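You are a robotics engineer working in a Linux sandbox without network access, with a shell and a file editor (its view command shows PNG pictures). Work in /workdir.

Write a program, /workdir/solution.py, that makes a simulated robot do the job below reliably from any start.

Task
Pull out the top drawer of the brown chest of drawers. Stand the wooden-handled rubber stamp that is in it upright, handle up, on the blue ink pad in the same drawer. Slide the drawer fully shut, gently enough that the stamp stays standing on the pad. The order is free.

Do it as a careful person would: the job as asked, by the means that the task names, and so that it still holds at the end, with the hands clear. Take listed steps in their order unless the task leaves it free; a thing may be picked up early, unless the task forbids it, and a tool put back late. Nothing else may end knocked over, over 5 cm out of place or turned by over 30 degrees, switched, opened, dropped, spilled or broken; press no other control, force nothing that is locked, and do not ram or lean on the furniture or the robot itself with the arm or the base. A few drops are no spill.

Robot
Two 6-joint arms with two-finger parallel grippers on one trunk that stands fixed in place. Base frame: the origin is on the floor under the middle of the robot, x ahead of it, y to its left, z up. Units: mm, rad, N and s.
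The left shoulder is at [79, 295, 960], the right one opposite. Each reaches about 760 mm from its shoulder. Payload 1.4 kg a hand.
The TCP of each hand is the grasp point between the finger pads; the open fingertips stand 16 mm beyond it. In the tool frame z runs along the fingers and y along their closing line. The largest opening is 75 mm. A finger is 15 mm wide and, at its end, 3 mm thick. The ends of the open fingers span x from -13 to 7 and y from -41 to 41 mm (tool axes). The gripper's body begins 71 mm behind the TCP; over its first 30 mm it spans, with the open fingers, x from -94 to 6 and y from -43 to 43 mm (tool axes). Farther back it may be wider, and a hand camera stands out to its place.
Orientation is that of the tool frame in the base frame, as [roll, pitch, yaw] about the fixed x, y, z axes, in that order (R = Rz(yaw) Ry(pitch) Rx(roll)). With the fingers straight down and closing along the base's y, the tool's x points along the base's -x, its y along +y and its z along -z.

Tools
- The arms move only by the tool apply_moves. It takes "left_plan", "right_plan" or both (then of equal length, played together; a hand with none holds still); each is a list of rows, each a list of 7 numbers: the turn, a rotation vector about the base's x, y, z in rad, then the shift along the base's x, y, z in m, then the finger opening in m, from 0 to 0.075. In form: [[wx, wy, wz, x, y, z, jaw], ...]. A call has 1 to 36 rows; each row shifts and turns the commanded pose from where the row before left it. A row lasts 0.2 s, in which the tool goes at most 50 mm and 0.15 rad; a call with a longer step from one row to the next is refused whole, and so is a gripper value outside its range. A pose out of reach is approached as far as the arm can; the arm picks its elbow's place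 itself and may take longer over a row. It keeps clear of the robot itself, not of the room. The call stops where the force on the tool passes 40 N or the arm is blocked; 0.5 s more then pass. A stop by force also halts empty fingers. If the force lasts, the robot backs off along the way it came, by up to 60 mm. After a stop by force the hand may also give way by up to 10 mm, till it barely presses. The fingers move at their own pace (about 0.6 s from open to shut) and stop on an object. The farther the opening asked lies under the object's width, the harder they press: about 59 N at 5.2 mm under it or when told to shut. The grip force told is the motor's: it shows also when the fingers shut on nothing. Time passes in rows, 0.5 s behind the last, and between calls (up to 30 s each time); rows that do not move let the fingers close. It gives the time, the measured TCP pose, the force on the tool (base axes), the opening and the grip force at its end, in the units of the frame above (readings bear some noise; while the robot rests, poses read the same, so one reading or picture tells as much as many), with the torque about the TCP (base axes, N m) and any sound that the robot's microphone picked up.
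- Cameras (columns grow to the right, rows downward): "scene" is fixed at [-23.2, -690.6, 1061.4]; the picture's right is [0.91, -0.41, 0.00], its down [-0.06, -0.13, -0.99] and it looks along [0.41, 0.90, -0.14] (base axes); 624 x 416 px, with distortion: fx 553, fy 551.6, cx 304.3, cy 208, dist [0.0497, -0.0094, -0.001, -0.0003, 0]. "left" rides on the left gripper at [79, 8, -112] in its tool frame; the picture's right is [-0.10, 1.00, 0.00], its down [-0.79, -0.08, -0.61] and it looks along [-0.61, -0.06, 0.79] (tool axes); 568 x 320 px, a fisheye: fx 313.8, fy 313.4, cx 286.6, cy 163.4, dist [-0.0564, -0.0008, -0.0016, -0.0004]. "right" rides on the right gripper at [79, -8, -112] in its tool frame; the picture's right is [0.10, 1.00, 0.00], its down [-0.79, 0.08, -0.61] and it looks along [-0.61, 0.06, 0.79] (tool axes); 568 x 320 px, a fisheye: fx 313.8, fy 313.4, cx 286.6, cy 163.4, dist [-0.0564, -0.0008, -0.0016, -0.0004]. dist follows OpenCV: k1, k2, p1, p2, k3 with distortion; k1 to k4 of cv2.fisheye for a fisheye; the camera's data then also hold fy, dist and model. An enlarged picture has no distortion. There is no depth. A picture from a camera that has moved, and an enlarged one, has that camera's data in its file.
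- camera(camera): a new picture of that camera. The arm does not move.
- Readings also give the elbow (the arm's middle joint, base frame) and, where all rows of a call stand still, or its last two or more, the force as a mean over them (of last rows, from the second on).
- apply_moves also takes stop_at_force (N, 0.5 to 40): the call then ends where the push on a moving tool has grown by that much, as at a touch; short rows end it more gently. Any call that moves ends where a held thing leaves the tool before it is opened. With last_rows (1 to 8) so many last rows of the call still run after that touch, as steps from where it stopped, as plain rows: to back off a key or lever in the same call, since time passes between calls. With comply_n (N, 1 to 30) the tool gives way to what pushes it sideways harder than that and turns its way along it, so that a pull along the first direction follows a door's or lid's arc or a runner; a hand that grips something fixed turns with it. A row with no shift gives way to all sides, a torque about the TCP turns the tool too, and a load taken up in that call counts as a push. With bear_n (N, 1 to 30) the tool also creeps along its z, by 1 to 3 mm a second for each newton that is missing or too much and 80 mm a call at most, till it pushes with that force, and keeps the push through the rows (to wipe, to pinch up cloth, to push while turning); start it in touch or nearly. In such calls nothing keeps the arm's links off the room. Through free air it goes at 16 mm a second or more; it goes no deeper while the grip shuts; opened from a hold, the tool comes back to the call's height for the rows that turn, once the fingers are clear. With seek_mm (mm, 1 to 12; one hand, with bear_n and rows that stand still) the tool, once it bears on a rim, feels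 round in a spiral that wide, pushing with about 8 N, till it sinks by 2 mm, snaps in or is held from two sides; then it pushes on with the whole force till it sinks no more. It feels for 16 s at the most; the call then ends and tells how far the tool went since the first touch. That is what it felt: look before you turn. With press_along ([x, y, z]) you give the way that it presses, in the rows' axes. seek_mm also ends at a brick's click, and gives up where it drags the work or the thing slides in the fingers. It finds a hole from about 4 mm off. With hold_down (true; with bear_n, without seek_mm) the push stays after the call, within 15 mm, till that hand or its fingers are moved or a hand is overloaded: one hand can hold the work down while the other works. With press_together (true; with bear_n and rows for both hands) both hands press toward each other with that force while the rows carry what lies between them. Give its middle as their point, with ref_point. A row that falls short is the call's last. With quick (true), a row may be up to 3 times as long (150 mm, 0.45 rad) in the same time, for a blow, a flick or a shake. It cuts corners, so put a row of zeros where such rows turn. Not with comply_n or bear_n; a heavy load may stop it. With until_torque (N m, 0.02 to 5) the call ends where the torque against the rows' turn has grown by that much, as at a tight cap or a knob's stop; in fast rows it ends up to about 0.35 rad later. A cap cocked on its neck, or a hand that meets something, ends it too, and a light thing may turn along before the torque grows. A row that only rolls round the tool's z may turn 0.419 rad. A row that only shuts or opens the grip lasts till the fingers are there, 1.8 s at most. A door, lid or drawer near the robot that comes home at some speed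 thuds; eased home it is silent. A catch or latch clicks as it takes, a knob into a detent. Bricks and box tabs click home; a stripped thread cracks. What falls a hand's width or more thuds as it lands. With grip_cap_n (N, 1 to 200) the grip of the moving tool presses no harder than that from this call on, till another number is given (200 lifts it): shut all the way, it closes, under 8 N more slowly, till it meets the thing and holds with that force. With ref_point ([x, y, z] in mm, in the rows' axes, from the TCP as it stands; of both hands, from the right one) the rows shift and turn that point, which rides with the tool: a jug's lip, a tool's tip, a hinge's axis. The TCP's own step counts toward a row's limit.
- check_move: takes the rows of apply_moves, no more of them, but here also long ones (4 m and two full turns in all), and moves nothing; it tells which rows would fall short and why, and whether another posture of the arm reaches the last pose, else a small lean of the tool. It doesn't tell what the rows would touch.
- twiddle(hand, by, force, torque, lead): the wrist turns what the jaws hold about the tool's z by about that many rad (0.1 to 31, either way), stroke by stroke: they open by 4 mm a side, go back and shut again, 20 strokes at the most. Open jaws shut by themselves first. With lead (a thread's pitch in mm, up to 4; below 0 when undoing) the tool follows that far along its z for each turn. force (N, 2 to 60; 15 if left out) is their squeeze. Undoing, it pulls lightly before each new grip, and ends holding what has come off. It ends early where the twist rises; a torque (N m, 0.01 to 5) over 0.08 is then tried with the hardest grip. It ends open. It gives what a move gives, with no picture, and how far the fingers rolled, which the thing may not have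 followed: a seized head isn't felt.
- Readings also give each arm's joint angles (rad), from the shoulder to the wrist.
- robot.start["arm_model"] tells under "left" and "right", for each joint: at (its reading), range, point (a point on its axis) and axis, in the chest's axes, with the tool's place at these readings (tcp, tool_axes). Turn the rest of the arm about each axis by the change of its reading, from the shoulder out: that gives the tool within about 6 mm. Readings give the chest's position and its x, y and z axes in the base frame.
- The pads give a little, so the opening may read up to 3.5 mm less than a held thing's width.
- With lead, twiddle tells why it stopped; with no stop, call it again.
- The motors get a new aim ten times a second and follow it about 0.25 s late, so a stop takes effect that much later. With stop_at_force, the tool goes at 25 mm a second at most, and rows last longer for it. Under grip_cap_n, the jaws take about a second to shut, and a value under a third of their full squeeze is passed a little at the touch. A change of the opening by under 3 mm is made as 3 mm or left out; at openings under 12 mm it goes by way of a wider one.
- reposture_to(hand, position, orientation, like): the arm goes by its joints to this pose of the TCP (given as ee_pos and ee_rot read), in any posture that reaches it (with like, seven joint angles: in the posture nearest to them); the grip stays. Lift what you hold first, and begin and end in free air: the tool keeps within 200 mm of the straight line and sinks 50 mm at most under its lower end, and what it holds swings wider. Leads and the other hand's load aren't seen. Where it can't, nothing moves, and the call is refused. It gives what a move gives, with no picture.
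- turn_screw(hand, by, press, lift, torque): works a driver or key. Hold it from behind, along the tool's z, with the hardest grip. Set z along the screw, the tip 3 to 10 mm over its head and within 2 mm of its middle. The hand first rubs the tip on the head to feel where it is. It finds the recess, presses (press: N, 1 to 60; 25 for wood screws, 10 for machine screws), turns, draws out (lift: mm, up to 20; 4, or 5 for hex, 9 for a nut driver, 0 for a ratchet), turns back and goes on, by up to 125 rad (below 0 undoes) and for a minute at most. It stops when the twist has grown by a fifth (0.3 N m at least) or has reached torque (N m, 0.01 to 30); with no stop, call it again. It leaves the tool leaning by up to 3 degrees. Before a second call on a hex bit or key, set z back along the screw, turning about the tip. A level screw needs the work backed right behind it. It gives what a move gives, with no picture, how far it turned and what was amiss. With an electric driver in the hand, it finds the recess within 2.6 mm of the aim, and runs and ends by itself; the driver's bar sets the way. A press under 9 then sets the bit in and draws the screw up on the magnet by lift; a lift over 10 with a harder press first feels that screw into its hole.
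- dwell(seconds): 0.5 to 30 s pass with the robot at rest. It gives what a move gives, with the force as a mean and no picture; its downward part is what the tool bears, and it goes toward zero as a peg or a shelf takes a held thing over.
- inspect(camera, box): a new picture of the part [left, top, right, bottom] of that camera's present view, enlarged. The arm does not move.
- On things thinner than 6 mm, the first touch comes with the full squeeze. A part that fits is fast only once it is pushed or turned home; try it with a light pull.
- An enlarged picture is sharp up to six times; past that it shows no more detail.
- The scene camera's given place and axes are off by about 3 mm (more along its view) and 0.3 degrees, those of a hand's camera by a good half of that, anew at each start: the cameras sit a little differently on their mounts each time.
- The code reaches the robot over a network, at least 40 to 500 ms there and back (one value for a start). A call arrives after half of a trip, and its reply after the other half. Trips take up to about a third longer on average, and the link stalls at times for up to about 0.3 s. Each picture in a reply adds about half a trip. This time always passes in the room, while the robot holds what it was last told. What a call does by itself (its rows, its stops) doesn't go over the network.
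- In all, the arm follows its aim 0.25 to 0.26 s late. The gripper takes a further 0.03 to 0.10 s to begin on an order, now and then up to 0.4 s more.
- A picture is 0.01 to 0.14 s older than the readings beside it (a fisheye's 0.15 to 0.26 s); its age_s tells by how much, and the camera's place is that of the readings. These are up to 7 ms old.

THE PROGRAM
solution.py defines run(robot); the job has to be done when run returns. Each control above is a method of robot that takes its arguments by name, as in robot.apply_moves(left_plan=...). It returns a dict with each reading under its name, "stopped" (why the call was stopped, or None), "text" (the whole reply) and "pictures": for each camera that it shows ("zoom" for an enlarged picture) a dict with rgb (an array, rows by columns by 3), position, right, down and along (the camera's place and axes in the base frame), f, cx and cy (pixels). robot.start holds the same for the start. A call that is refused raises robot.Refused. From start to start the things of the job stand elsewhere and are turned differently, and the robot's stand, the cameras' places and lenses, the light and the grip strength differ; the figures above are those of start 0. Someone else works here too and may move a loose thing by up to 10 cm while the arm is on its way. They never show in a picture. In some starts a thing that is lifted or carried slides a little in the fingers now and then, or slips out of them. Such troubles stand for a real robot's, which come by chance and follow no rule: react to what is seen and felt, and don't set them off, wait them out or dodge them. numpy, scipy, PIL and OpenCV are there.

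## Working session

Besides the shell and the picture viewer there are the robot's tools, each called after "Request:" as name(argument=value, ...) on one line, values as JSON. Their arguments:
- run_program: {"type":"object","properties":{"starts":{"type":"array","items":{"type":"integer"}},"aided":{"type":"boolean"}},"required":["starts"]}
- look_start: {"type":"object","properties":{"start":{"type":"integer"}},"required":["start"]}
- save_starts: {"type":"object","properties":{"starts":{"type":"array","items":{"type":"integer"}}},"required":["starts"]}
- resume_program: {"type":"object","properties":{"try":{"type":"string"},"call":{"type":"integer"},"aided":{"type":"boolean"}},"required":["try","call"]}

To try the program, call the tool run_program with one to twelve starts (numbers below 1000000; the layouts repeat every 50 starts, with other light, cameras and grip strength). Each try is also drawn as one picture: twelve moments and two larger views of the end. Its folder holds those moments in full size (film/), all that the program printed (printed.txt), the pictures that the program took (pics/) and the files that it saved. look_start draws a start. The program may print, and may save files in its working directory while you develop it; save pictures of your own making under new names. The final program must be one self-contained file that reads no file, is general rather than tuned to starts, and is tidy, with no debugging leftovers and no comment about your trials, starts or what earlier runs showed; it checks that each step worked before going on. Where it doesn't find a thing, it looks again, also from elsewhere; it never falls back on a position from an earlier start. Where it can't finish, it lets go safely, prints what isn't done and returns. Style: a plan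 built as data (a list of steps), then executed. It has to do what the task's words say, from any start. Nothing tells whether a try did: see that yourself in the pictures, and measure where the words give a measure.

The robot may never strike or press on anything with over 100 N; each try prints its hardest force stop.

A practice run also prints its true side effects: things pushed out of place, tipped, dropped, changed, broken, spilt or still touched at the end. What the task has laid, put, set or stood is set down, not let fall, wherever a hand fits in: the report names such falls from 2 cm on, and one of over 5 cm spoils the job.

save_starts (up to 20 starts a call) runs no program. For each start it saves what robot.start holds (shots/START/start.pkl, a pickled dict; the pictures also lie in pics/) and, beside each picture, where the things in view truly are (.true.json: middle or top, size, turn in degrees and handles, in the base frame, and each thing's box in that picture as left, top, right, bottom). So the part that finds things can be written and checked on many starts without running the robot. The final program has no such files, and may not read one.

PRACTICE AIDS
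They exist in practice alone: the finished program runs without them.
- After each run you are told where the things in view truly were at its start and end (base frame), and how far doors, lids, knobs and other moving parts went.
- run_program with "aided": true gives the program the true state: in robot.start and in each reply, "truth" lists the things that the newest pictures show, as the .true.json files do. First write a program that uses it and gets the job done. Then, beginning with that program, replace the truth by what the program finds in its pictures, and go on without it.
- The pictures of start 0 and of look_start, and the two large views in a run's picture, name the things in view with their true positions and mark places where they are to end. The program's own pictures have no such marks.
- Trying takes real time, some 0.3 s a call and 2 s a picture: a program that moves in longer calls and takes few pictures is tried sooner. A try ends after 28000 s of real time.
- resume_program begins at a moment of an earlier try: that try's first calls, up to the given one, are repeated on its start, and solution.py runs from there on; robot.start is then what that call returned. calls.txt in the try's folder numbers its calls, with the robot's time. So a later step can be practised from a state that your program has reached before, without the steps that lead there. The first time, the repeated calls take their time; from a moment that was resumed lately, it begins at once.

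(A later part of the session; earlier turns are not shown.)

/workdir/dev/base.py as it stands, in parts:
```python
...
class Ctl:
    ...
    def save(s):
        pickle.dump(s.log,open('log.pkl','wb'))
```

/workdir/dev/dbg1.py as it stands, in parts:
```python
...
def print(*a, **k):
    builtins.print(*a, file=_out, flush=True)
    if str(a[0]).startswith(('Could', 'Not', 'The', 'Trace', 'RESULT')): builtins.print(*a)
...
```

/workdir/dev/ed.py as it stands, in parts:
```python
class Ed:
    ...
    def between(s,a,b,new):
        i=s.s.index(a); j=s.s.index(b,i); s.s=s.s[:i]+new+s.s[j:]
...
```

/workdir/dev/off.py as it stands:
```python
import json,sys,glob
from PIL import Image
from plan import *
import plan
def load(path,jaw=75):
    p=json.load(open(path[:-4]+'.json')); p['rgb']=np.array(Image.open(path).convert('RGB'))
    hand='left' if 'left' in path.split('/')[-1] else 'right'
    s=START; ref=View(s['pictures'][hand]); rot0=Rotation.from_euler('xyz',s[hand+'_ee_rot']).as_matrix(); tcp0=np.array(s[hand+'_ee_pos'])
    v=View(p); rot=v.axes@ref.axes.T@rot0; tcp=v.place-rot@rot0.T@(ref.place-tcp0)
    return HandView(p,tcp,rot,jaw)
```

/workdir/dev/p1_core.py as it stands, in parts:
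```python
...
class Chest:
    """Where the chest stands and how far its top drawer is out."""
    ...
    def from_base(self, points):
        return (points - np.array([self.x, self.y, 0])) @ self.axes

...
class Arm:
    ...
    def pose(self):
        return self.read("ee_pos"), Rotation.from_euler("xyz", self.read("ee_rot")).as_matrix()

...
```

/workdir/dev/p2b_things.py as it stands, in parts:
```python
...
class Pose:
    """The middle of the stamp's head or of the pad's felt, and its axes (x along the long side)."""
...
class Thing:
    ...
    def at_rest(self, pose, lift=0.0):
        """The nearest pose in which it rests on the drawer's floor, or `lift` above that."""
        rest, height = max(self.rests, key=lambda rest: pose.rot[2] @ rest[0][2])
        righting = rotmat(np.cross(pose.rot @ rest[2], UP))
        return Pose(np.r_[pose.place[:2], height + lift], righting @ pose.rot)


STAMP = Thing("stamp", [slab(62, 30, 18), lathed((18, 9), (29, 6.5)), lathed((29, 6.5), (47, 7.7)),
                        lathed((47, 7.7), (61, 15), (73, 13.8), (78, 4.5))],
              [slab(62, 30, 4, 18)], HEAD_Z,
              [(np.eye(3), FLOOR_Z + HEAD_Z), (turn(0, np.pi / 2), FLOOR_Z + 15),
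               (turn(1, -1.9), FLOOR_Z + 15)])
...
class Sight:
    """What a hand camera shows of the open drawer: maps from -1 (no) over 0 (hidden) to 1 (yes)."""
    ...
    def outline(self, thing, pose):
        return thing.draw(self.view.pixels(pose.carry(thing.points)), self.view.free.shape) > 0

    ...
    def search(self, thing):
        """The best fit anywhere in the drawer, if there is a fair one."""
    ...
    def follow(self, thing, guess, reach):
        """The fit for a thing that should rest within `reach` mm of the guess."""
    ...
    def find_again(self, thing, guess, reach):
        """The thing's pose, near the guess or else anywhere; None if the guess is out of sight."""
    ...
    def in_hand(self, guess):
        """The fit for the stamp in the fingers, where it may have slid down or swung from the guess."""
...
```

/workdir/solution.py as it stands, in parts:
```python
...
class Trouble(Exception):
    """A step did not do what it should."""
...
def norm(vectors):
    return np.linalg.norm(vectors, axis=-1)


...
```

```bash
cd /workdir; cat dev/p1_core.py
```

```text
"""Open the top drawer, stand the rubber stamp on the ink pad in it and shut the drawer again.

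Lengths are in mm and angles in rad. The chest's frame has its origin on the floor, midway under
the top knobs of the shut drawer, with u into the chest, v to the left and z up.
"""
from collections import Counter
from contextlib import suppress
from dataclasses import dataclass, replace
from functools import cache
from itertools import combinations, permutations, product

import cv2
import numpy as np
from scipy.optimize import least_squares, minimize
from scipy.sparse.csgraph import shortest_path
from scipy.spatial.transform import Rotation


class Trouble(Exception):
    """A step did not do what it should."""


# ---------------------------------------------------------------- geometry

UP = np.array([0.0, 0.0, 1.0])


def turn(axis, angle):
    """Rotation matrices about axis 0, 1 or 2, for an angle or an array of them."""
    i, j = (axis + 1) % 3, (axis + 2) % 3
    rot = np.zeros(np.shape(angle) + (3, 3))
    rot[..., axis, axis] = 1
    rot[..., i, i] = rot[..., j, j] = np.cos(angle)
    rot[..., j, i], rot[..., i, j] = np.sin(angle), -np.sin(angle)
    return rot


def attitudes(yaws, tilts, leans=(0,)):
    """Tool orientations for all these degrees of yaw, forward tilt and sideways lean."""
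    yaw, tilt, lean = np.radians(list(product(yaws, tilts, leans))).T
    return turn(2, yaw) @ turn(1, np.pi - tilt) @ turn(0, lean)


def rotvec(rot):
    return Rotation.from_matrix(rot).as_rotvec()


def rotmat(vector):
    return Rotation.from_rotvec(vector).as_matrix()


def spins(rots):
    """The rotation vectors that lead from each orientation to the next."""
    return rotvec(rots[1:] @ np.swapaxes(rots[:-1], 1, 2))


def norm(vectors):
    return np.linalg.norm(vectors, axis=-1)


def unit(vectors):
    return vectors / norm(vectors)[..., None]


def half_turns(angle):
    """The angle, less whole half turns."""
    return (angle + np.pi / 2) % np.pi - np.pi / 2


def box_gaps(points, boxes):
    """Distance of each point to the nearest box (x0, x1, y0, y1, z0, z1); below zero inside."""
    gaps = np.full(points.shape[:-1], np.inf)
    for box in np.array(boxes, float).reshape(-1, 6):
        over = np.maximum(box[::2] - points, points - box[1::2])
        gaps = np.minimum(gaps, norm(np.maximum(over, 0)) + np.minimum(over.max(-1), 0))
    return gaps


# ---------------------------------------------------------------- the robot's build

SHOULDERS = {"left": np.array([60.0, 300, 960]), "right": np.array([60.0, -300, 960])}
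OFFSET, UPPER_ARM, FOREARM, FOREARM_BEND, WRIST_LINK = 20.0, 264.0, 252.26, 1.3306, 74.0
TCP_TO_WRIST = np.array([-44.0, 0, -166.3])
FLANGE = turn(1, np.pi / 2)
JOINT_LOW = np.array([-2.0, -1.53, 0.43, -1.53, -1.4, -2.05])
JOINT_HIGH = np.array([2.0, 2.05, 3.05, 1.53, 1.4, 2.05])
JOINT_STIFFNESS = np.array([80, 80, 80, 11, 10, 10]) * 1e3
JOINT_LAG = np.array([3.2, 9, 7, 5, 6.5, 4.5]) / 1e3
PARKED = np.array([0, -0.6, 1.9, 1.35, 0, 0])
STAND = [(-200, 166, -433, 433, 795, 860), (-200, 60, -120, 120, 0, 795),
         (-110, 0, -80, 30, 860, 1800), (0, 125, 240, 360, 860, 1010),
         (0, 125, -360, -240, 860, 1010)]
OPEN = 75.0

# Balls (x, y, z, radius) that cover the tool. A finger's y counts from its inner face.
FINGER_BALLS = np.array([(4, 2, 13, 3), (-6, 2, 13, 3), (3, 3, 0, 4), (-19, 3, 0, 4),
                         (1, 6, -20, 7), (-18, 6, -20, 7), (-36, 6, -20, 7),
                         (-2, 10, -42, 11), (-32, 10, -42, 11), (-64, 10, -42, 11),
                         (-4, 12, -60, 14), (-32, 12, -60, 14), (-60, 12, -60, 14),
                         (-88, 12, -60, 14)], float)
HAND_BALLS = np.array([(x, y, -83, 24) for x in (-80, -45, -10) for y in (-25, 25)]
                      + [(-44, 0, z, 35) for z in (-115, -150, -180)]
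                      + [(10, 0, -120, 15), (35, 0, -120, 15), (58, 0, -120, 15),
                         (85, 0, -120, 29)], float)
ARM_RADIUS = 42.0


def linkage(hand, q):
    """TCP, tool orientation and points along the links for joint angles q."""
    swing, lift, elbow, pitch, side, roll = np.moveaxis(q, -1, 0)
    plane = turn(2, swing)
    fore = lift + elbow - np.pi / 2
    wrist_frame = plane @ turn(1, fore + pitch)
    shoulder = SHOULDERS[hand] + OFFSET * plane[..., 0]
    middle = shoulder + UPPER_ARM * (plane @ turn(1, lift))[..., 2]
    end = middle + FOREARM * (plane @ turn(1, fore + FOREARM_BEND))[..., 2]
    wrist = end + WRIST_LINK * wrist_frame[..., 0]
    rot = wrist_frame @ turn(2, side) @ turn(0, roll) @ FLANGE
    links = [shoulder + (middle - shoulder) * t for t in (0.7, 1)]
    links += [middle + (end - middle) * t for t in (0.25, 0.5, 0.75, 1)]
    links += [end + 40 * wrist_frame[..., 2], wrist + 62 * wrist_frame[..., 2]]
    return wrist - rot @ TCP_TO_WRIST, rot, np.stack(links, -2)


def joints_for(hand, tcp, rot):
    """Joint angles for tool poses; NaN where the arm is too short."""
    x, y, z = np.moveaxis(tcp + rot @ TCP_TO_WRIST - SHOULDERS[hand], -1, 0)
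    swing = np.arctan2(y, x)
    local = turn(2, -swing) @ rot @ FLANGE.T
    pitch = (np.arctan2(-local[..., 2, 0], local[..., 0, 0]) + np.pi / 2) % (2 * np.pi) - np.pi / 2
    out, up = np.hypot(x, y) - OFFSET - WRIST_LINK * np.cos(pitch), z + WRIST_LINK * np.sin(pitch)
    cosine = (out ** 2 + up ** 2 - UPPER_ARM ** 2 - FOREARM ** 2) / (2 * UPPER_ARM * FOREARM)
    bend = np.arccos(np.where(abs(cosine) <= 1, cosine, np.nan))
    lift = np.arctan2(out, up) - np.arctan2(FOREARM * np.sin(bend), UPPER_ARM + FOREARM * cosine)
    elbow = bend + np.pi / 2 - FOREARM_BEND
    return np.stack([swing, lift, elbow, pitch - lift - elbow + np.pi / 2,
                     np.arcsin(np.clip(local[..., 1, 0], -1, 1)),
                     np.arctan2(-local[..., 1, 2], local[..., 1, 1])], -1)


def joint_room(q):
    """How far the nearest joint is from its limit."""
    return np.nan_to_num(np.minimum(q - JOINT_LOW, JOINT_HIGH - q).min(-1), nan=-1)


def spare_reach(q):
    """By how much the elbow could still stretch the arm."""
    return (UPPER_ARM + FOREARM) * (1 - np.cos((q[..., 2] - np.pi / 2 + FOREARM_BEND) / 2))


def arm_balls(hand, q, jaw):
    """Centres and radii of balls that cover the arm and its tool."""
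    tcp, rot, links = linkage(hand, q)
    finger = FINGER_BALLS + [0, jaw / 2, 0, 0]
    tool = np.vstack([finger, finger * [1, -1, 1, 1], HAND_BALLS])
    centres = tcp[..., None, :] + tool[:, :3] @ np.swapaxes(rot, -1, -2)
    return (np.concatenate([centres, links], -2),
            np.r_[tool[:, 3], [ARM_RADIUS] * links.shape[-2]])


def springiness(hand, q, direction):
    """How far the joints (rad) and the TCP (mm) yield per newton along a direction."""
    nudged = linkage(hand, q[..., None, :] + 1e-4 * np.eye(6))[0]
    levers = (nudged - linkage(hand, q)[0][..., None, :]) @ direction / 1e-4
    return levers / JOINT_STIFFNESS, (levers ** 2 / JOINT_STIFFNESS).sum(-1)


# ---------------------------------------------------------------- the chest's build

KNOB_V, KNOB_ROWS, KNOB_SIZE = 201.0, (831.0, 632.0, 419.0, 191.0), 34.0
FACE_U, INNER_U, INNER_V, FLOOR_Z, TRAVEL = 25.0, 58.0, 335.0, 769.0, 343.0
CARCASS = [(12, 560, -405, 405, 926, 950), (25, 560, -400, 400, 0, 740),
           (25, 560, 350, 400, 0, 930), (25, 560, -400, -350, 0, 930)]
SURROUNDINGS = [(35, 560, -405, 405, 950, 1040), (10, 560, -900, -465, 0, 1800)]
DRAWER = [(25, 43, -378, 378, 740, 925), (43, 58, -350, 350, 740, 895),
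          (43, 500, 335, 350, 740, 895), (43, 500, -350, -335, 740, 895),
          (43, 500, -350, 350, 740, FLOOR_Z), (485, 500, -350, 350, 740, 925)]
CONTENTS = (INNER_U, 485, -INNER_V, INNER_V, FLOOR_Z, 852)
KNOBS = [(-8, 25, v - 17, v + 17, KNOB_ROWS[0] - 17, KNOB_ROWS[0] + 17) for v in (KNOB_V, -KNOB_V)]


@dataclass(frozen=True)
class Chest:
    """Where the chest stands and how far its top drawer is out."""
    x: float
    y: float
    yaw: float
    out: float = 0.0

    @property
    def axes(self):
        return turn(2, self.yaw)

    @property
    def inward(self):
        return self.axes[:, 0]

    def to_base(self, points):
        return np.asarray(points, float) @ self.axes.T + [self.x, self.y, 0]

    def from_base(self, points):
        return (points - np.array([self.x, self.y, 0])) @ self.axes

    def drawn_out(self, boxes):
        return [(u0 - self.out, u1 - self.out, *rest) for u0, u1, *rest in boxes]

    def obstacles(self):
        return CARCASS + SURROUNDINGS + self.drawn_out(DRAWER + KNOBS)

    def free_travel(self):
        """How far the drawer can come out and still keep off the robot's stand."""
        front = [(FACE_U, v, 830) for v in np.linspace(-378, 378, 64)]
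        front += [(-8, v + side, 830) for v in (KNOB_V, -KNOB_V) for side in (-17, 17)]
        outs = np.arange(TRAVEL + 1)
        points = self.to_base(front) - outs[:, None, None] * self.inward
        gaps = np.minimum.accumulate(box_gaps(points, STAND).min(1))
        return TRAVEL if gaps[-1] > 4 else outs[gaps > 14].max(initial=0)


# ---------------------------------------------------------------- moving an arm

def best_way(nodes, room):
    """The way from posture 0 to 1 that is short and roomy, and the least room on it."""
    def toll(rooms):
        return 1 + np.exp((48 - rooms) / 11)

    lengths = norm((nodes[:, None] - nodes) * [2, 2, 2, 1, 1, 0.7])
    costs, least = 0.3 + lengths * toll(np.maximum.outer(*[room(nodes)] * 2)), {}
    while True:
        before, way = shortest_path(costs, indices=1, return_predecessors=True)[1], [0]
        while way[-1] != 1:
            way.append(before[way[-1]])
        legs = set(zip(way, way[1:]))
        if legs <= set(least):
            return way, min(least[leg] for leg in legs)
        for a, b in legs - set(least):
            rooms = room(np.linspace(nodes[a], nodes[b], int(20 * lengths[a, b]) + 3))
            costs[a, b] = costs[b, a] = 0.3 + lengths[a, b] * toll(rooms).mean()
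            least[a, b] = least[b, a] = rooms.min()


class Arm:
    """One arm. `goal` is where its soft joints should be, `aim` where they were told to go."""

    def __init__(self, job, hand):
        self.job, self.hand, self.jaw = job, hand, OPEN
        self.goal = self.aim = self.joints
        self.camera = HandView(job.readings["pictures"][hand], *self.pose, OPEN)

    def read(self, name):
        return np.array(self.job.readings[f"{self.hand}_{name}"], float)

    @property
    def pose(self):
        return self.read("ee_pos"), Rotation.from_euler("xyz", self.read("ee_rot")).as_matrix()

    @property
    def joints(self):
        return joints_for(self.hand, *self.pose)

    @property
    def other(self):
        return next(arm for arm in self.job.arms if arm is not self)

    def clearance(self, q, boxes=None, jaw=None):
        """The least gap to the robot's stand and to boxes in the chest's frame."""
        centres, radii = arm_balls(self.hand, q, self.jaw if jaw is None else jaw)
        gaps = box_gaps(centres, STAND)
        if self.job.chest:
            boxes = self.job.obstacles() if boxes is None else boxes
            gaps = np.minimum(gaps, box_gaps(self.job.chest.from_base(centres), boxes))
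        return (gaps - radii).min(-1)

    def gap_to(self, q, other_q):
        """The least gap to the other arm."""
        centres, radii = arm_balls(self.hand, q, OPEN)
        gaps = np.full(centres.shape[:-1], np.inf)
        for centre, radius in zip(*arm_balls(self.other.hand, other_q, OPEN)):
            if radius > 20 or radius < 4:
                gaps = np.minimum(gaps, norm(centres - centre) - radius)
        return (gaps - radii).min(-1)

    def ease(self, tcp, rot, boxes=None, jaw=OPEN):
        """Spare room at tool poses, in mm; joints near their limits count as little room."""
        q = joints_for(self.hand, tcp, rot)
        ok, room = joint_room(q) > 0.03, np.full(q.shape[:-1], -np.inf)
        q = q[ok]
        room[ok] = np.min([250 * joint_room(q) - 12, spare_reach(q) - 5,
                           self.clearance(q, boxes, jaw), self.gap_to(q, PARKED) - 15], 0)
        return room

    def spaced(self, corners, step, spin=0.14):
        """Joint angles on straight lines through the corners, `step` mm and `spin` apart at most."""
        path = [corners[0]]
        for here, there in zip(corners, corners[1:]):
            tcps, rots, _ = linkage(self.hand, np.linspace(here, there, 21))
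            pace = max(norm(np.diff(tcps, axis=0)).max() / step, norm(spins(rots)).max() / spin)
            path += list(np.linspace(here, there, int(20 * pace) + 2)[1:])

    def command(self, aims, step=48, pause=0):
        """Take the aim through these joint angles. Raises Trouble if the arm is stopped."""
        aims = np.clip(aims, JOINT_LOW - 0.02, JOINT_HIGH + 0.02)
        if np.isnan(aims).any():
            raise Trouble(f"the {self.hand} arm does not reach that far")
        tcps, rots, _ = linkage(self.hand, self.spaced([self.aim, *aims], step))
        steps = np.c_[spins(rots), np.diff(tcps, axis=0) / 1e3].tolist() + [[0.0] * 6] * pause
        rows = [row + [self.jaw / 1e3] for row in steps]
        self.aim = aims[-1]
        for first in range(0, len(rows), 36):
            reply = self.job.call("apply_moves", **{f"{self.hand}_plan": rows[first:first + 36]})
            stop = reply["stopped"] or next((key for key in reply if "out of reach" in key), None)
            if stop:
                self.job.call("reposture_to", hand=self.hand, position=self.read("ee_pos").tolist(),
                              orientation=self.read("ee_rot").tolist(),
                              like=self.read("joint angles").tolist())
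                self.goal = self.aim = self.joints
                raise Trouble(f"the {self.hand} arm was stopped ({stop})")

    def trace(self, path):
        """Take the joints along a path, with the aim ahead of each by its friction."""
        sense, aims = np.clip((self.aim - self.joints) / JOINT_LAG, -1, 1), []
        for before, q in zip(path, path[1:]):
            sense = np.clip(sense + (q - before) / 0.002, -1, 1)
            aims.append(q + sense * JOINT_LAG)
        self.goal = path[-1]
        self.command(aims, pause=1)

    def roadmap(self, target):
        """Postures to pass through: the two ends, ways out of them, and random ones around."""
        ends, rng = np.array([self.joints, target]), self.job.rng
        tcps, rots, _ = linkage(self.hand, ends)
        exits = np.vstack([joints_for(self.hand, tcps + up * UP - back * rots[..., 2], rots)
                           for up, back in ((40, 0), (90, 0), (0, 50), (0, 100), (40, 40))])
        others = (rng.choice([*ends, ends.mean(0), PARKED], 500)
                  + rng.normal(size=(500, 6)) * rng.uniform(0.05, 0.45, (500, 1)))
        others = others[joint_room(others) > 0.05]
        return np.vstack([ends, PARKED, exits[joint_room(exits) > 0.03],
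                          others[self.clearance(others) > 25][:70]])

    def route(self, target):
        """Joint waypoints of a way to the target that is about as roomy as its ends, or more."""
        if np.isnan(target).any():
            raise Trouble(f"the {self.hand} arm does not reach that far")
        other_q = self.other.joints

        def room(q):
            return np.minimum(self.clearance(q), self.gap_to(q, other_q) - 15)

        for _ in range(4):
            nodes = self.roadmap(target)
            way, least = best_way(nodes, room)
            if least > min(15, *room(nodes[:2])) - 8:
                return [nodes[i] for i in way for _ in range(1 if i < 2 else 2)]
        raise Trouble(f"the {self.hand} arm has no clear way")

    def park(self, swing=0.0):
        parked = PARKED + swing * np.eye(6)[0]
        if abs(self.joints - parked).max() > 0.15:
            self.trace(self.spaced(self.route(parked), 32, 0.11))

    def travel(self, tcp, rot):
        """Go to a pose by any clear way, with the other arm parked."""
        self.other.park()
        self.trace(self.spaced(self.route(joints_for(self.hand, tcp, rot)), 32, 0.11))

    def come_near(self, tcp, rot, least):
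        """Go to a place behind this pose, farther than `least` if there is room. Gives the offset."""
        backs = -np.outer([least + 25, least + 12, least], rot[:, 2])
        back = backs[self.ease(tcp + backs, rot, jaw=self.jaw).clip(None, 20).argmax()]
        self.travel(tcp + back, rot)
        self.settle(3)
        return back

    def glide(self, tcps, rot=None, step=12):
        """Go straight through one or more points, turning evenly to `rot` on the way."""
        start, start_rot = self.pose
        tcps = np.vstack([start, tcps])
        spin = rotvec((linkage(self.hand, self.goal)[1] if rot is None else rot) @ start_rot.T)
        along = np.r_[0, np.cumsum(norm(np.diff(tcps, axis=0)) + 1e-6)]
        share = np.linspace(0, 1, int(max(along[-1] / step, norm(spin) / 0.08)) + 2)
        path = np.transpose([np.interp(share * along[-1], along, column) for column in tcps.T])
        self.trace(joints_for(self.hand, path, rotmat(share[:, None] * spin) @ start_rot))

    def settle(self, tolerance=2.0):
        """Lead the joints on until the tool rests at its goal."""
        for _ in range(3):
            miss, lead = self.goal - self.joints, self.aim - self.joints
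            distance = norm(linkage(self.hand, self.goal)[0] - self.pose[0])
            if distance < tolerance:
                return
            if distance > 25 or abs(lead).max() > 0.12:
                raise Trouble(f"something holds the {self.hand} hand back")
            lead = np.sign(miss) * np.maximum(JOINT_LAG, np.sign(miss) * lead)
            self.command([np.where(abs(miss) > 0.0015, self.goal + lead, self.aim)], pause=1)

    def relax(self):
        """Take the strain out of the joints, so that the tool stays put when it lets go."""
        self.command([self.joints], step=12)
        self.goal = self.joints

    def grip(self, jaw):
        """Move the fingers; gives the opening that they end at."""
        self.jaw = jaw
        self.command([self.aim], pause=1)
        return float(self.read("grip_width"))
```

```bash
cd /workdir; cat dev/plan.py dev/p2a_chest.py | head -130; ls runs/032_start33/pics | grep png | tr '\n' ' '; tail -60 runs/032_start33/calls.txt | cut -c1-200
```

```text
import pickle,time,sys,json,glob
src=''.join(open('/workdir/dev/'+f).read() for f in ('p1_core.py','p2_view.py','p2a_chest.py','p2b_things.py','p3_job.py'))
exec(src)
np.set_printoptions(precision=1,suppress=True,linewidth=170)
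LAY={int(k):v for k,v in json.load(open('/workdir/dev/layouts2.json')).items() if k!='done'}
class R: pass
START=pickle.load(open('/workdir/shots/0/start.pkl','rb'))
def make(i,out=None):
    L=LAY[i]; c,s,p,t=L['chest'],L['size stamp'],L['ink pad'],L['tape measure']
    r=R(); r.start=dict(START)
    for h in SHOULDERS:
        tcp,rot,_=linkage(h,PARKED)
    job=Job(r); ch=Chest(c[0],c[1],np.radians(c[2])); job.chest=ch=replace(ch,out=out or ch.free_travel())
    for h in SHOULDERS:
        tcp,rot,_=linkage(h,PARKED); r.start[h+'_ee_pos']=tcp; r.start[h+'_ee_rot']=Rotation.from_matrix(rot).as_euler('xyz')
    job.stamp=Pose(ch.to_base([s[0]-ch.out,s[1],835]),turn(2,np.radians(s[2]+c[2])))
    Rp=turn(2,np.radians(p[2]+c[2])); job.pad=Pose(ch.to_base([p[0]-ch.out,p[1],FLOOR_Z+PAD_HEIGHT])+Rp@[0,-36,0],Rp)
    job.tape=ch.to_base([t[0]-ch.out,t[1],805])
    return job


# ---------------------------------------------------------------- finding the chest by its knobs

ALL_KNOBS = np.array([(0, v, z) for z in KNOB_ROWS for v in (KNOB_V, -KNOB_V)])


def knob_spots(view, radii=3.5 * 1.3 ** np.arange(7)):
    """Column, row and radius of the pale round spots that lie on reddish wood, clearest first."""
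    red, green, blue = cv2.split(np.log(view.rgb.astype(np.float32) + 6))
    peaks = []
    for radius in radii:
        shifts = np.rint(1.7 * radius * turn(2, np.arange(12) * np.pi / 6)[:, :2, 0]).astype(int)
        disc = grow(np.pad([[1]], round(radius)), round(radius)).astype(np.float32)

        def around(image, rank):
            soft = cv2.GaussianBlur(image, (0, 0), 0.3 * radius)
            return np.sort([np.roll(soft, shift, (0, 1)) for shift in shifts], 0)[rank]

        wood = around(red - green, 2)
        pale = wood - cv2.filter2D(red - green, -1, disc / disc.sum())
        bright = cv2.filter2D(blue, -1, disc / disc.sum()) - around(blue, 8)
        score = (pale + 0.25 * bright) * ((wood > 0.1) & (pale > 0.04) & (bright > 0.1))
        for row, column in np.argwhere((score > 0.12) & (score == cv2.dilate(score, np.ones((5, 5))))):
            peaks.append((score[row, column] * radius ** 0.25, column, row, radius))
    spots = np.empty((0, 3))
    for _, *spot in sorted(peaks, reverse=True):
        if (norm(spots[:, :2] - spot[:2]) > 1.5 * (spots[:, 2] + spot[2])).all():
            spots = np.vstack([spots, spot])
    return spots[:20]


class KnobView:
    """The spots in a picture that may be knobs, and how far its camera's pose can be trusted."""

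    def __init__(self, view):
        spots = np.vstack([knob_spots(view), (0, 0, 1)])
        self.place, self.rays = view.place, view.rays(spots[:, :2])
        self.distances = KNOB_SIZE / 2 * view.focal[0] / spots[:, 2]
        self.doubt = np.repeat((0.04, 8) if view.fisheye else (0.005, 3), 3)

    def guesses(self):
        """The chests that pairs of spots would belong to."""
        reaches = (np.array(KNOB_ROWS)[:, None] - self.place[2]) / self.rays[:, 2]
        fitting = (reaches > 0.5 * self.distances) & (reaches < 1.6 * self.distances)
        for left, right in permutations((self.place + reaches[..., None] * self.rays)[fitting], 2):
            x, y, _ = left - right
            if abs(np.hypot(x, y) - 2 * KNOB_V) < 50 and y > 100:
                yield Chest(*(left + right)[:2] / 2, np.arctan2(-x, y))

    def pairs(self, chest):
        """Which knobs and spots go together, once the camera's axes are turned a little to suit."""
        lines = chest.to_base(ALL_KNOBS) - self.place
        wanted, ratios = unit(lines), norm(lines)[:, None] / self.distances
        turns = np.cross(self.rays, wanted[:, None]).reshape(-1, 3)
        turns = np.vstack([np.zeros(3), turns[norm(turns) < 3 * self.doubt[0] + 0.03]])
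        turned = self.rays + np.cross(turns[:, None], self.rays)
        gaps = norm(turned[:, None] - wanted[:, None]) + ((ratios < 0.5) | (ratios > 1.6))
        merits = (1 - gaps.min(-1) / 0.05).clip(0).sum(-1) - (norm(turns) / 0.12) ** 2
        gaps = gaps[merits.argmax()]
        knobs = np.flatnonzero(gaps.min(-1) < 0.05)
        return merits.max(), knobs, gaps.argmin(-1)[knobs]

    def errors(self, chest, slip, knobs, spots):
        """Misses of the paired knobs, if the camera's pose is off by `slip` times the doubt."""
        spin, shift = np.split(slip * self.doubt, 2)
        wanted = unit(chest.to_base(ALL_KNOBS[knobs]) - self.place - shift)
        return (self.rays[spots] @ rotmat(spin).T - wanted) / 0.004


def fit_chest(views, chest):
    """Adjust a guess to all views. Gives the chest and how many knobs bear it out."""
    def errors(x):
        misses = [view.errors(Chest(*x[:3]), slip, *pair[1:])
                  for view, slip, pair in zip(views, x[3:].reshape(-1, 6), pairs)]
        misses = np.vstack(misses)
        return np.r_[(misses / np.sqrt(1 + norm(misses)[:, None] ** 2 / 8)).ravel(), x[3:]]

    for _ in range(2):
        pairs = [view.pairs(chest) for view in views]
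        slips = np.zeros(6 * len(views))
        for slip, view, (_, knobs, spots) in zip(slips.reshape(-1, 6), views, pairs):
            turns = np.cross(view.rays[spots], unit(chest.to_base(ALL_KNOBS[knobs]) - view.place))
            slip[:3] = turns.sum(0) / max(len(turns), 1) / view.doubt[0] * (view.doubt[0] > 0.01)
        fit = least_squares(errors, np.r_[chest.x, chest.y, chest.yaw, slips],
                            x_scale=np.r_[10, 10, 0.03, np.ones_like(slips)], max_nfev=30)
        chest = Chest(*fit.x[:3])
    return chest, sum(len(pair[1]) for pair in pairs) - fit.cost / 4


def find_chest(views):
    guesses = [chest for view in views for chest in view.guesses()]
    guesses.sort(key=lambda chest: -sum(view.pairs(chest)[0] for view in views))
    fits = [fit_chest(views, chest) for chest in guesses[:8]]
    return max(fits, key=lambda fit: fit[1], default=(None, 0))
000_left.png 000_right.png 000_scene.png 004_scene.png 005_left.png 006_right.png 010_left.png 027_right.png 030_right.png 032_right.png 035_right.png 038_right.png 041_right.png 049_right.png 052_right.png 055_right.png 058_right.png 061_right.png 064_right.png 072_right.png 075_right.png 077_right.png 080_right.png 083_right.png 086_right.png 088_right.png 091_right.png 094_right.png 098_right.png 101_right.png 104_right.png 116_right.png 120_right.png 124_right.png 127_right.png 129_right.png 143_left.png 86 213.1 s apply_moves
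87 214.5 s apply_moves
88 215.3 s apply_moves
89 216.4 s apply_moves
90 218.4 s apply_moves
91 227.2 s apply_moves
92 227.3 s camera
93 233.8 s apply_moves
94 243.4 s apply_moves
95 243.5 s camera
96 246.1 s apply_moves
97 248.1 s apply_moves
98 248.1 s camera
99 250.0 s apply_moves
100 251.8 s apply_moves
101 251.8 s camera
102 254.1 s apply_moves
103 254.2 s camera
104 256.2 s apply_moves
105 257.4 s apply_moves
106 258.5 s apply_moves
107 259.9 s apply_moves
108 261.1 s apply_moves
109 262.5 s apply_moves
110 263.3 s apply_moves
111 264.5 s apply_moves
112 266.4 s apply_moves
113 275.7 s apply_moves
114 280.5 s apply_moves
115 280.6 s camera
116 290.9 s apply_moves
117 291.9 s apply_moves
118 294.5 s apply_moves
119 297.9 s apply_moves
120 300.3 s apply_moves
121 302.6 s apply_moves
122 305.2 s apply_moves
123 306.4 s apply_moves
124 309.0 s apply_moves
125 311.0 s apply_moves
126 313.0 s apply_moves
127 314.8 s apply_moves
128 316.5 s apply_moves
129 318.1 s apply_moves
130 319.5 s apply_moves
131 321.4 s apply_moves
132 322.2 s reposture_to
133 322.9 s apply_moves
134 323.9 s apply_moves
135 325.7 s apply_moves
136 331.1 s apply_moves
137 337.0 s apply_moves
138 338.1 s apply_moves
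139 340.7 s apply_moves
140 347.3 s apply_moves
141 348.7 s apply_moves
142 350.0 s apply_moves
143 351.0 s apply_moves
144 352.8 s apply_moves
145 358.4 s apply_moves
```

```bash
cd /workdir; cat dev/dbg1.py; cat dev/build.sh; cat dev/t50.py dev/t49.py
```

```text
import builtins, pickle, time, traceback, inspect
np.set_printoptions(precision=1, suppress=True, linewidth=170)
_out = open('out.txt', 'w')
def print(*a, **k):
    builtins.print(*a, file=_out, flush=True)
    if str(a[0]).startswith(('Could', 'Not', 'The', 'Trace', 'RESULT')): builtins.print(*a)
LOG = []
_call = Job.call
def call(self, name, **kw):
    r = _call(self, name, **kw)
    tag = '/'.join([f.function for f in inspect.stack()[1:9] if f.function != 'g'][:5])
    LOG.append((tag, r, dict(hand=[h for h in SHOULDERS if h + '_plan' in kw], chest=self.chest and (self.chest.x, self.chest.y, self.chest.yaw, self.chest.out),
        stamp=self.stamp and (self.stamp.place, self.stamp.rot), pad=self.pad and (self.pad.place, self.pad.rot), tape=self.tape, held=self.held and (self.held.grasp.place, self.held.grasp.rot))))
    if name == 'apply_moves':
        a = [a for a in self.arms if a.hand + '_plan' in kw][0]
        g = linkage(a.hand, a.goal)
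        print(f"  {len(LOG)} t={r['clock']:.0f} {a.hand[0]} {'/'.join(tag.split('/')[1:4])} n={len(kw[a.hand + '_plan'])} at", a.pose[0], 'off', a.pose[0] - g[0], 'F', a.read('force'), 'w', a.read('grip_width'), r['stopped'] or '', [(k, r[k]) for k in r if 'reach' in k or 'sound' in k or 'hear' in k] or '')
    else:
        print(f"  {len(LOG)} {name} {tag}", [(t['name'][:8], t.get('now', t['centre']), t.get('tilt', '')) for t in r.get('truth', []) if t['name'] in ('top chest drawer', 'size stamp', 'ink pad')] or '')
    return r
Job.call = call
def _traced(step):
    def action(job):
        print('STEP', step.what); step.action(job); c = job.chest
        print('STATE', np.round([c.x, c.y, np.degrees(c.yaw), c.out], 1), *[(c.from_base(p.place), round(np.degrees(p.yaw))) for p in (job.stamp, job.pad) if p], job.tape is not None and c.from_base(job.tape))
    return replace(step, action=action)
PLAN = [_traced(s) for s in PLAN]; STAMP_STEPS = PLAN[2:7]
def _wrap(cls, name, show):
    f = getattr(cls, name)
    def g(self, *a, **k):
        r = f(self, *a, **k); show(self, r, *a); return r
    setattr(cls, name, g)
_q = lambda f: f'm{f.match:.2f} s{f.shown:.2f} o{f.oddity:.1f}'
_wrap(Job, 'best_hold', lambda j, r, *a: r[0] and print('hold', r[0].kind, r[0].arm.hand, j.chest.from_base(r[0].tcp), r[0].rot[:, 2], r[1]))
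_wrap(Job, 'best_move', lambda j, m: print('move', m.arm.hand, 'pad' if on_pad(m.goal) else 'floor', 'z', tool_for(j.stamp, m.grasp)[1][:, 2], tool_for(m.goal, m.grasp)[1][:, 2], j.chest.from_base(m.goal.place), round(np.degrees(half_turns(m.goal.yaw - j.pad.yaw)))))
_wrap(Sight, 'follow', lambda s, f, thing, guess, reach: print('follow', thing.name, _q(f), f.pose.place - guess.place))
_wrap(Sight, 'in_hand', lambda s, f, guess: print('held', _q(f), f.pose.place - guess.place, np.degrees(rotvec(f.pose.rot @ guess.rot.T) @ s.view.rot)))
_wrap(Sight, 'everything', lambda s, r: print('seen', {k.name: _q(f) for k, f in r.items()}))
_wrap(Job, 'peek_at_pad', lambda j, r: print('peeked'))
_cs = PLAN[6].action
def _sole(job):
    print('RESULT', job.pad.own(job.stamp.place)[:2], round((abs(job.pad.own(job.stamp.carry(SOLE))[:, :2]) - FELT_SIZE / 2).max(), 1)); _cs(job)
PLAN[6] = replace(PLAN[6], action=_sole); STAMP_STEPS = PLAN[2:7]
_run = run
def run(robot):
    try:
        _run(robot)
    except Exception:
        print(traceback.format_exc())
    finally:
        pickle.dump(LOG, open('log.pkl', 'wb'))
cd /workdir/dev; cat p1_core.py p2_view.py p2a_chest.py p2b_things.py p3_job.py dbg1.py "$@" > ../solution.py; python -c "import ast;ast.parse(open('/workdir/solution.py').read())"
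import pickle,glob,numpy as np
np.set_printoptions(precision=1,suppress=True,linewidth=170)
for f in sorted(glob.glob('/workdir/runs/0[123][0-9]_start*/log.pkl')):
    L=pickle.load(open(f,'rb'))
    S=[(i,e) for i,e in enumerate(L) if 'shut_drawer' in e[0] and 'slide' in e[0] and len(e)>2 and e[2].get('hand')]
    k=[j for j,(i,e) in enumerate(S) if 'click' in str(e[1].get('heard'))]
    if not k: continue
    h=S[k[0]][1][2]['hand'][0]; yaw=S[0][1][2]['chest'][2]; d=np.array([np.cos(yaw),np.sin(yaw),0])
    T=S[k[0]-1:k[0]+3]
    u=np.array([np.dot(e[1][h+'_ee_pos'],d) for i,e in T]); F=np.array([np.dot(e[1][h+'_force'],d) for i,e in T])
    print(f.split('/')[-2],np.diff(u),F,[e[1]['heard'] for i,e in S if e[1].get('heard')], 'STOP'*any(e[1]['stopped'] for i,e in T))
from data import *
D=[d for d in load('0[23][024567]_start*') if 'ink pad' in d['truth'] and not d['e']['held']]
R=[]
for d in D:
    p=d['truth']['ink pad']; Rp=turn(2,np.radians(p['turn'] if 'turn' in p else p['yaw'])); c=np.r_[p['centre'][:2],FLOOR_Z+PAD_HEIGHT]+Rp@[0,-36,0]
    el=unit(d['view'].place-c)[2]
    if el>0.5: continue
    s=Sight(d['view'],d['chest']); f=s.follow(PAD,Pose(c,Rp),30)
    if f.shown>0.5: R.append((el,f.match))
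R=np.array(R)
for a in np.arange(0.1,0.5,0.05):
    m=R[(R[:,0]>=a)&(R[:,0]<a+.05),1]; print(round(a,2),np.sort(m))
```

```bash
cd /workdir/dev; cat > t51.py <<'E'
from off import *
ch=Chest(590,-96,np.radians(-45),222)
D='/workdir/runs/032_start33/pics/'
tiles=[]
for n in ('038_right','041_right','061_right','064_right','083_right','086_right'):
    v=load(D+n+'.png',66)
    s=Sight(v,ch); f=s.search(STAMP)
    print(n,v.tcp,v.rot[:,2],'search',f and (round(f.match,2),round(f.shown,2),round(f.oddity,1),f.pose.place,ch.from_base(f.pose.place)))
    if n[:3] in('038','061','083'): guess=Pose(f.pose.place,STAMP.at_rest(f.pose).rot) if f else guess
    s=Sight(v,ch,guess); f=s.follow(STAMP,guess,15)
    print('   follow',round(f.match,2),round(f.shown,2),round(f.oddity,1),f.pose.place-guess.place)
    m=s.maps[STAMP]; im=np.dstack([(m<0)*120,(m>0)*255,(m==0)*120]).astype(np.uint8)
    rgb=v.rgb.copy()
    for I in (im,rgb):
        cv2.drawContours(I,cv2.findContours(s.outline(STAMP,f.pose).astype(np.uint8),0,1)[0],-1,(255,255,255),1)
    tiles.append(np.hstack([rgb,im]))
Image.fromarray(np.vstack(tiles[:4])).save('/tmp/a.png')
E
python t51.py
```

```text
038_right [ 456.3 -189.7  889. ] [ 0.2 -0.6 -0.7] search (np.float64(0.97), np.float64(0.98), np.float64(0.7), array([ 478.7, -233.5,  836. ]), array([  18.6, -175.9,  836. ]))
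   follow 0.97 0.98 0.7 [-0.3  0.3  0.8]
041_right [ 477.8 -234.9  840.4] [ 0.2 -0.6 -0.7] search (np.float64(0.48), np.float64(0.56), np.float64(3.2), array([ 431.7, -235.2,  782.3]), array([ -13.5, -210.4,  782.3]))
   follow 0.33 0.75 0.7 [ 0.3  1.4 -0.6]
061_right [ 459.2 -191.7  888.4] [ 0.2 -0.6 -0.7] search (np.float64(0.98), np.float64(0.98), np.float64(0.9), array([ 478.2, -233.4,  837.1]), array([  18.1, -176.3,  837.1]))
   follow 0.98 0.98 0.8 [-0.2  0.2  0.6]
064_right [ 476.4 -233.3  841. ] [ 0.2 -0.6 -0.7] search (np.float64(0.6), np.float64(0.96), np.float64(0.6), array([ 478.4, -231.9,  837.1]), array([  17.2, -175. ,  837.1]))
   follow 0.38 0.75 0.7 [ 0.6  1.  -1.4]
083_right [ 302.4 -299.7  988. ] [ 0.4 -0.1 -0.9] search (np.float64(0.88), np.float64(0.94), np.float64(0.5), array([ 465.3, -229.5,  829.7]), array([   6.3, -182.6,  829.7]))
   follow 0.88 0.95 0.6 [ 2.1  0.1 -1. ]
086_right [ 412.5 -107.4  951.5] [ 0.1 -0.1 -1. ] search (np.float64(0.93), np.float64(0.82), np.float64(0.3), array([ 474.9, -229.9,  836.9]), array([  13.3, -176.1,  836.9]))
   follow 0.93 0.82 2.0 [9.2 0.1 7.4]
```

View /tmp/a.png

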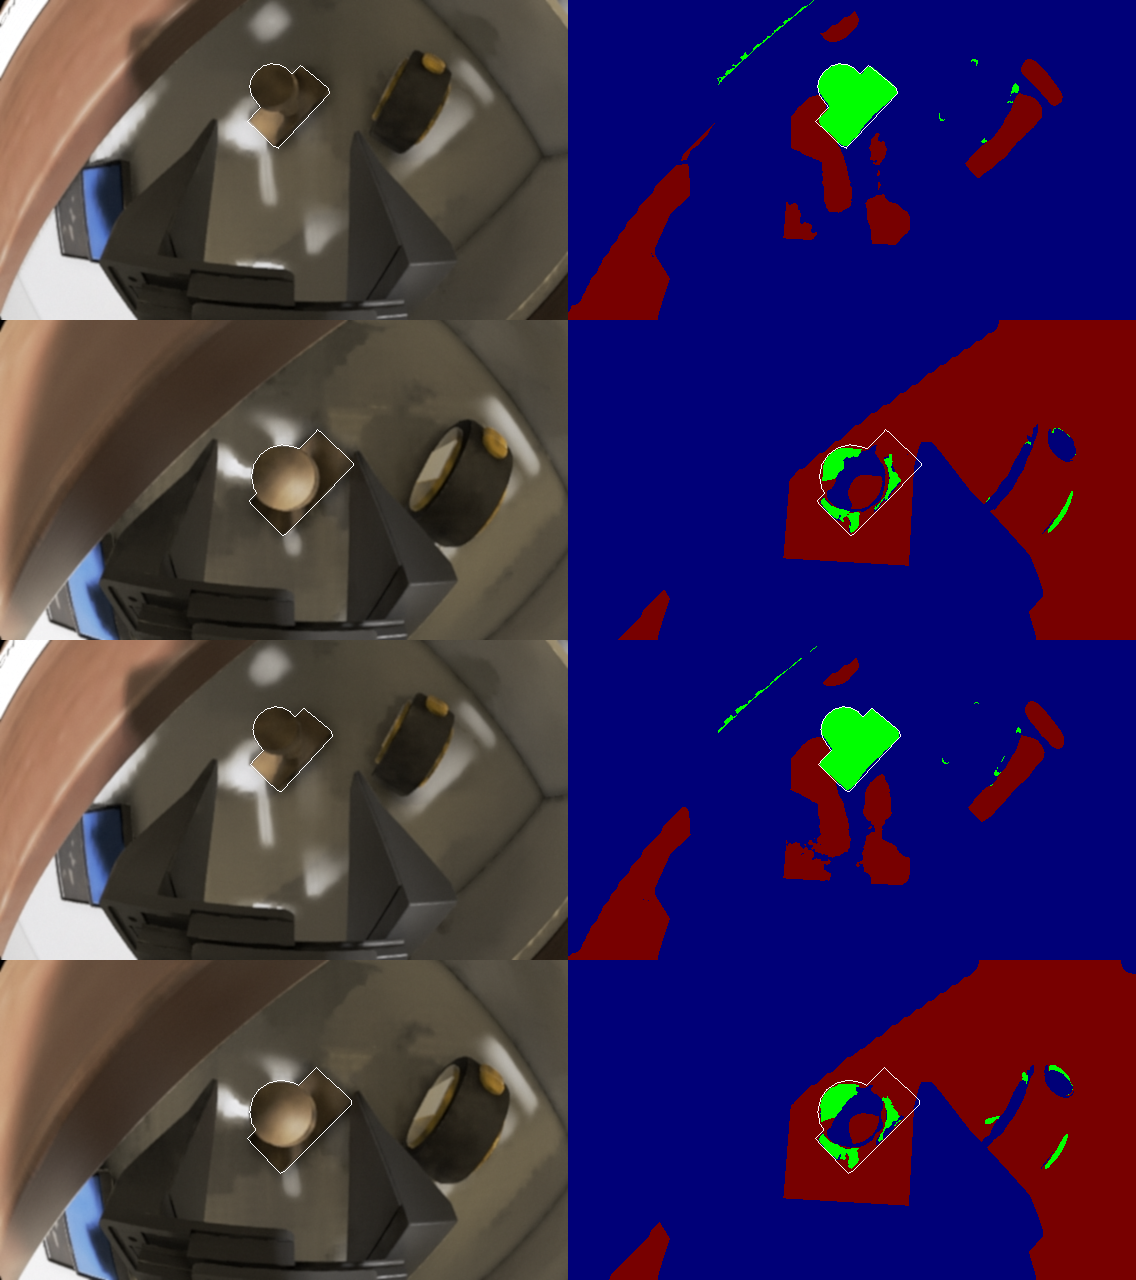

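```bash
cd /workdir/dev; cp p2b_things.py keep/p2b_before_weak.py; cp ../solution.py keep/solution_032.py; python - <<'E'
from ed import Ed
with Ed('p2b_things.py') as e:
    e.between('''    def find_again(self, thing, guess, reach):''','''    def in_hand(self, guess):''','''    def find_again(self, thing, guess, reach):
        """The thing's pose, near the guess or else anywhere; None if it shows only faintly there."""
        fit = self.follow(thing, guess, reach)
        shift = norm(fit.pose.place - guess.place)
        hidden = fit.shown < (0.15 if fit.match > 0.6 else 0.25)
        if hidden and shift < 25:
            return None
        if not hidden and fit.match > 0.6:
            return fit.pose
        found = self.search(thing)
        if found and found.quality > 0.55:
            return found.pose
        if fit.match > 0.25 and shift < 8:
            return None
        raise Trouble(f"the {thing.name} is not where it was")

''')
E
cat ed.py; grep -n -A24 'def find_again' p2b_things.py; sh build.sh
```

```text
class Ed:
    def __init__(s,f): s.f='/workdir/dev/'+f; s.s=open(s.f).read()
    def rep(s,a,b):
        assert s.s.count(a)==1,(s.s.count(a),a)
        s.s=s.s.replace(a,b)
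    def between(s,a,b,new):
        i=s.s.index(a); j=s.s.index(b,i); s.s=s.s[:i]+new+s.s[j:]
    def __enter__(s): return s
    def __exit__(s,t,*a):
        if t is None: open(s.f,'w').write(s.s)
295:    def find_again(self, thing, guess, reach):
296-        """The thing's pose, near the guess or else anywhere; None if it shows only faintly there."""
297-        fit = self.follow(thing, guess, reach)
298-        shift = norm(fit.pose.place - guess.place)
299-        hidden = fit.shown < (0.15 if fit.match > 0.6 else 0.25)
300-        if hidden and shift < 25:
301-            return None
302-        if not hidden and fit.match > 0.6:
303-            return fit.pose
304-        found = self.search(thing)
305-        if found and found.quality > 0.55:
306-            return found.pose
307-        if fit.match > 0.25 and shift < 8:
308-            return None
309-        raise Trouble(f"the {thing.name} is not where it was")
310-
311-    def in_hand(self, guess):
312-        """The fit for the stamp in the fingers, where it may have slid down or swung from the guess."""
313-        tool = self.view.rot
314-
315-        def errors(pose):
316-            shift, spin = pose.place - guess.place, rotvec(pose.rot @ guess.rot.T)
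317-            slid = min(shift[2], 0)
318-            return np.r_[(shift - slid * UP) / 3, shift @ tool[:, 1] / 2,
319-                         lenient(np.r_[slid / 5, spin @ tool / [0.07, 0.14, 0.1]])]
```

Request:
run_program(starts=[33,83], aided=true)

```text
start 33: the program ran to its end; ended at 238 s after 106 calls; force stops 1, the hardest at 40 N; side effects: none; picture: runs/033_start33/film.png
truly, at the start (base frame, mm): top chest drawer middle [710.0, -215.0, 810.0], slid to 0.0 (shut 0.0, open 343.0); marker pen middle [467.0, -354.0, 959.0], turned -125.0 degrees; index card middle [629.0, -247.0, 951.0], turned -135.0 degrees; kitchen scale tare button middle [494.0, -473.0, 969.0], slid to -0.0 (shut 0.0, open 2.0); kitchen scale middle [594.0, -495.0, 959.0], turned -135.0 degrees
truly, at the end (base frame, mm): top chest drawer middle [710.0, -215.0, 810.0], slid to -0.0 (shut 0.0, open 343.0); size stamp middle [811.0, -261.0, 822.0], turned 90.0 degrees; ink pad middle [855.0, -261.0, 777.0], turned -77.0 degrees; marker pen middle [467.0, -354.0, 959.0], turned -125.0 degrees; kitchen scale tare button middle [494.0, -473.0, 969.0], slid to -0.0 (shut 0.0, open 2.0); bundle of vamps middle [223.0, -676.0, 964.0], turned -45.0 degrees; index card middle [629.0, -247.0, 951.0], turned -135.0 degrees; kitchen scale middle [594.0, -495.0, 959.0], turned -135.0 degrees
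truly, parts that move: top chest drawer slides from 0 (shut) to 343 (open) mm: 0 at the start, 0 to 226.1 on the way, -0 at the end; kitchen scale tare button slides from 0 (shut) to 2 (open) mm: -0 at the start, -0 to -0 on the way, -0 at the end; heel strap turns from 0 (shut) to 150 (open) degrees: 0 at the start, 0 to 0 on the way, 0 at the end; heel strap turns from 0 (shut) to 150 (open) degrees: 0 at the start, 0 to 0 on the way, 0 at the end; second chest drawer slides from 0 (shut) to 343 (open) mm: 0 at the start, 0 to 0 on the way, 0 at the end; heel strap turns from 0 (shut) to 150 (open) degrees: 0 at the start, 0 to 0 on the way, 0 at the end
RESULT [13.8 20.2] 6.0
Could not see that its sole is within the felt: the stamp is too near the felt's edge.
RESULT [9.5 5.2] -9.6
Could not slide the drawer shut: the left arm was stopped (stopped in row 5 (left hand): the force on the tool passed its limit at 40 N (the readings are from after the stop); the commanded pose is now the measured one).
The stamp stands on the ink pad and the drawer is shut.

start 83: the program ran to its end; ended at 285 s after 128 calls; force stops 0; side effects: none; picture: runs/033_start83/film.png
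truly, at the start (base frame, mm): top chest drawer middle [710.0, -215.0, 810.0], slid to 0.0 (shut 0.0, open 343.0); marker pen middle [467.0, -353.0, 959.0], turned -125.0 degrees; index card middle [629.0, -247.0, 951.0], turned -135.0 degrees; kitchen scale tare button middle [494.0, -473.0, 969.0], slid to -0.0 (shut 0.0, open 2.0); heel strap middle [770.0, -7.0, 1015.0], turned to 0.0 degrees (shut 0.0, open 150.0)
truly, at the end (base frame, mm): top chest drawer middle [710.0, -215.0, 810.0], slid to -0.0 (shut 0.0, open 343.0); size stamp middle [806.0, -259.0, 822.0], turned 93.0 degrees; ink pad middle [854.0, -263.0, 777.0], turned -77.0 degrees; marker pen middle [467.0, -353.0, 959.0], turned -125.0 degrees; kitchen scale tare button middle [494.0, -473.0, 969.0], slid to -0.0 (shut 0.0, open 2.0); bundle of vamps middle [223.0, -676.0, 964.0], turned -45.0 degrees; index card middle [629.0, -247.0, 951.0], turned -135.0 degrees; tape measure middle [539.0, -398.0, 803.0], turned -115.0 degrees; kitchen scale middle [594.0, -495.0, 959.0], turned -135.0 degrees
truly, parts that move: top chest drawer slides from 0 (shut) to 343 (open) mm: 0 at the start, 0 to 216 on the way, -0 at the end; kitchen scale tare button slides from 0 (shut) to 2 (open) mm: -0 at the start, -0 to -0 on the way, -0 at the end; heel strap turns from 0 (shut) to 150 (open) degrees: 0 at the start, 0 to 0 on the way, 0 at the end; heel strap turns from 0 (shut) to 150 (open) degrees: 0 at the start, 0 to 0 on the way, 0 at the end; heel strap turns from 0 (shut) to 150 (open) degrees: 0 at the start, 0 to 0 on the way, 0 at the end; second chest drawer slides from 0 (shut) to 343 (open) mm: 0 at the start, 0 to 0 on the way, 0 at the end
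Could not pick up the stamp: the right arm was stopped (stopped in row 36 (right hand): the arm was blocked; the commanded pose is now the measured one).
RESULT [ -8.6 -22.4] 7.4
Could not see that its sole is within the felt: the stamp is too near the felt's edge.
RESULT [-14.9  -6.9] -5.5
The stamp stands on the ink pad and the drawer is shut.
```

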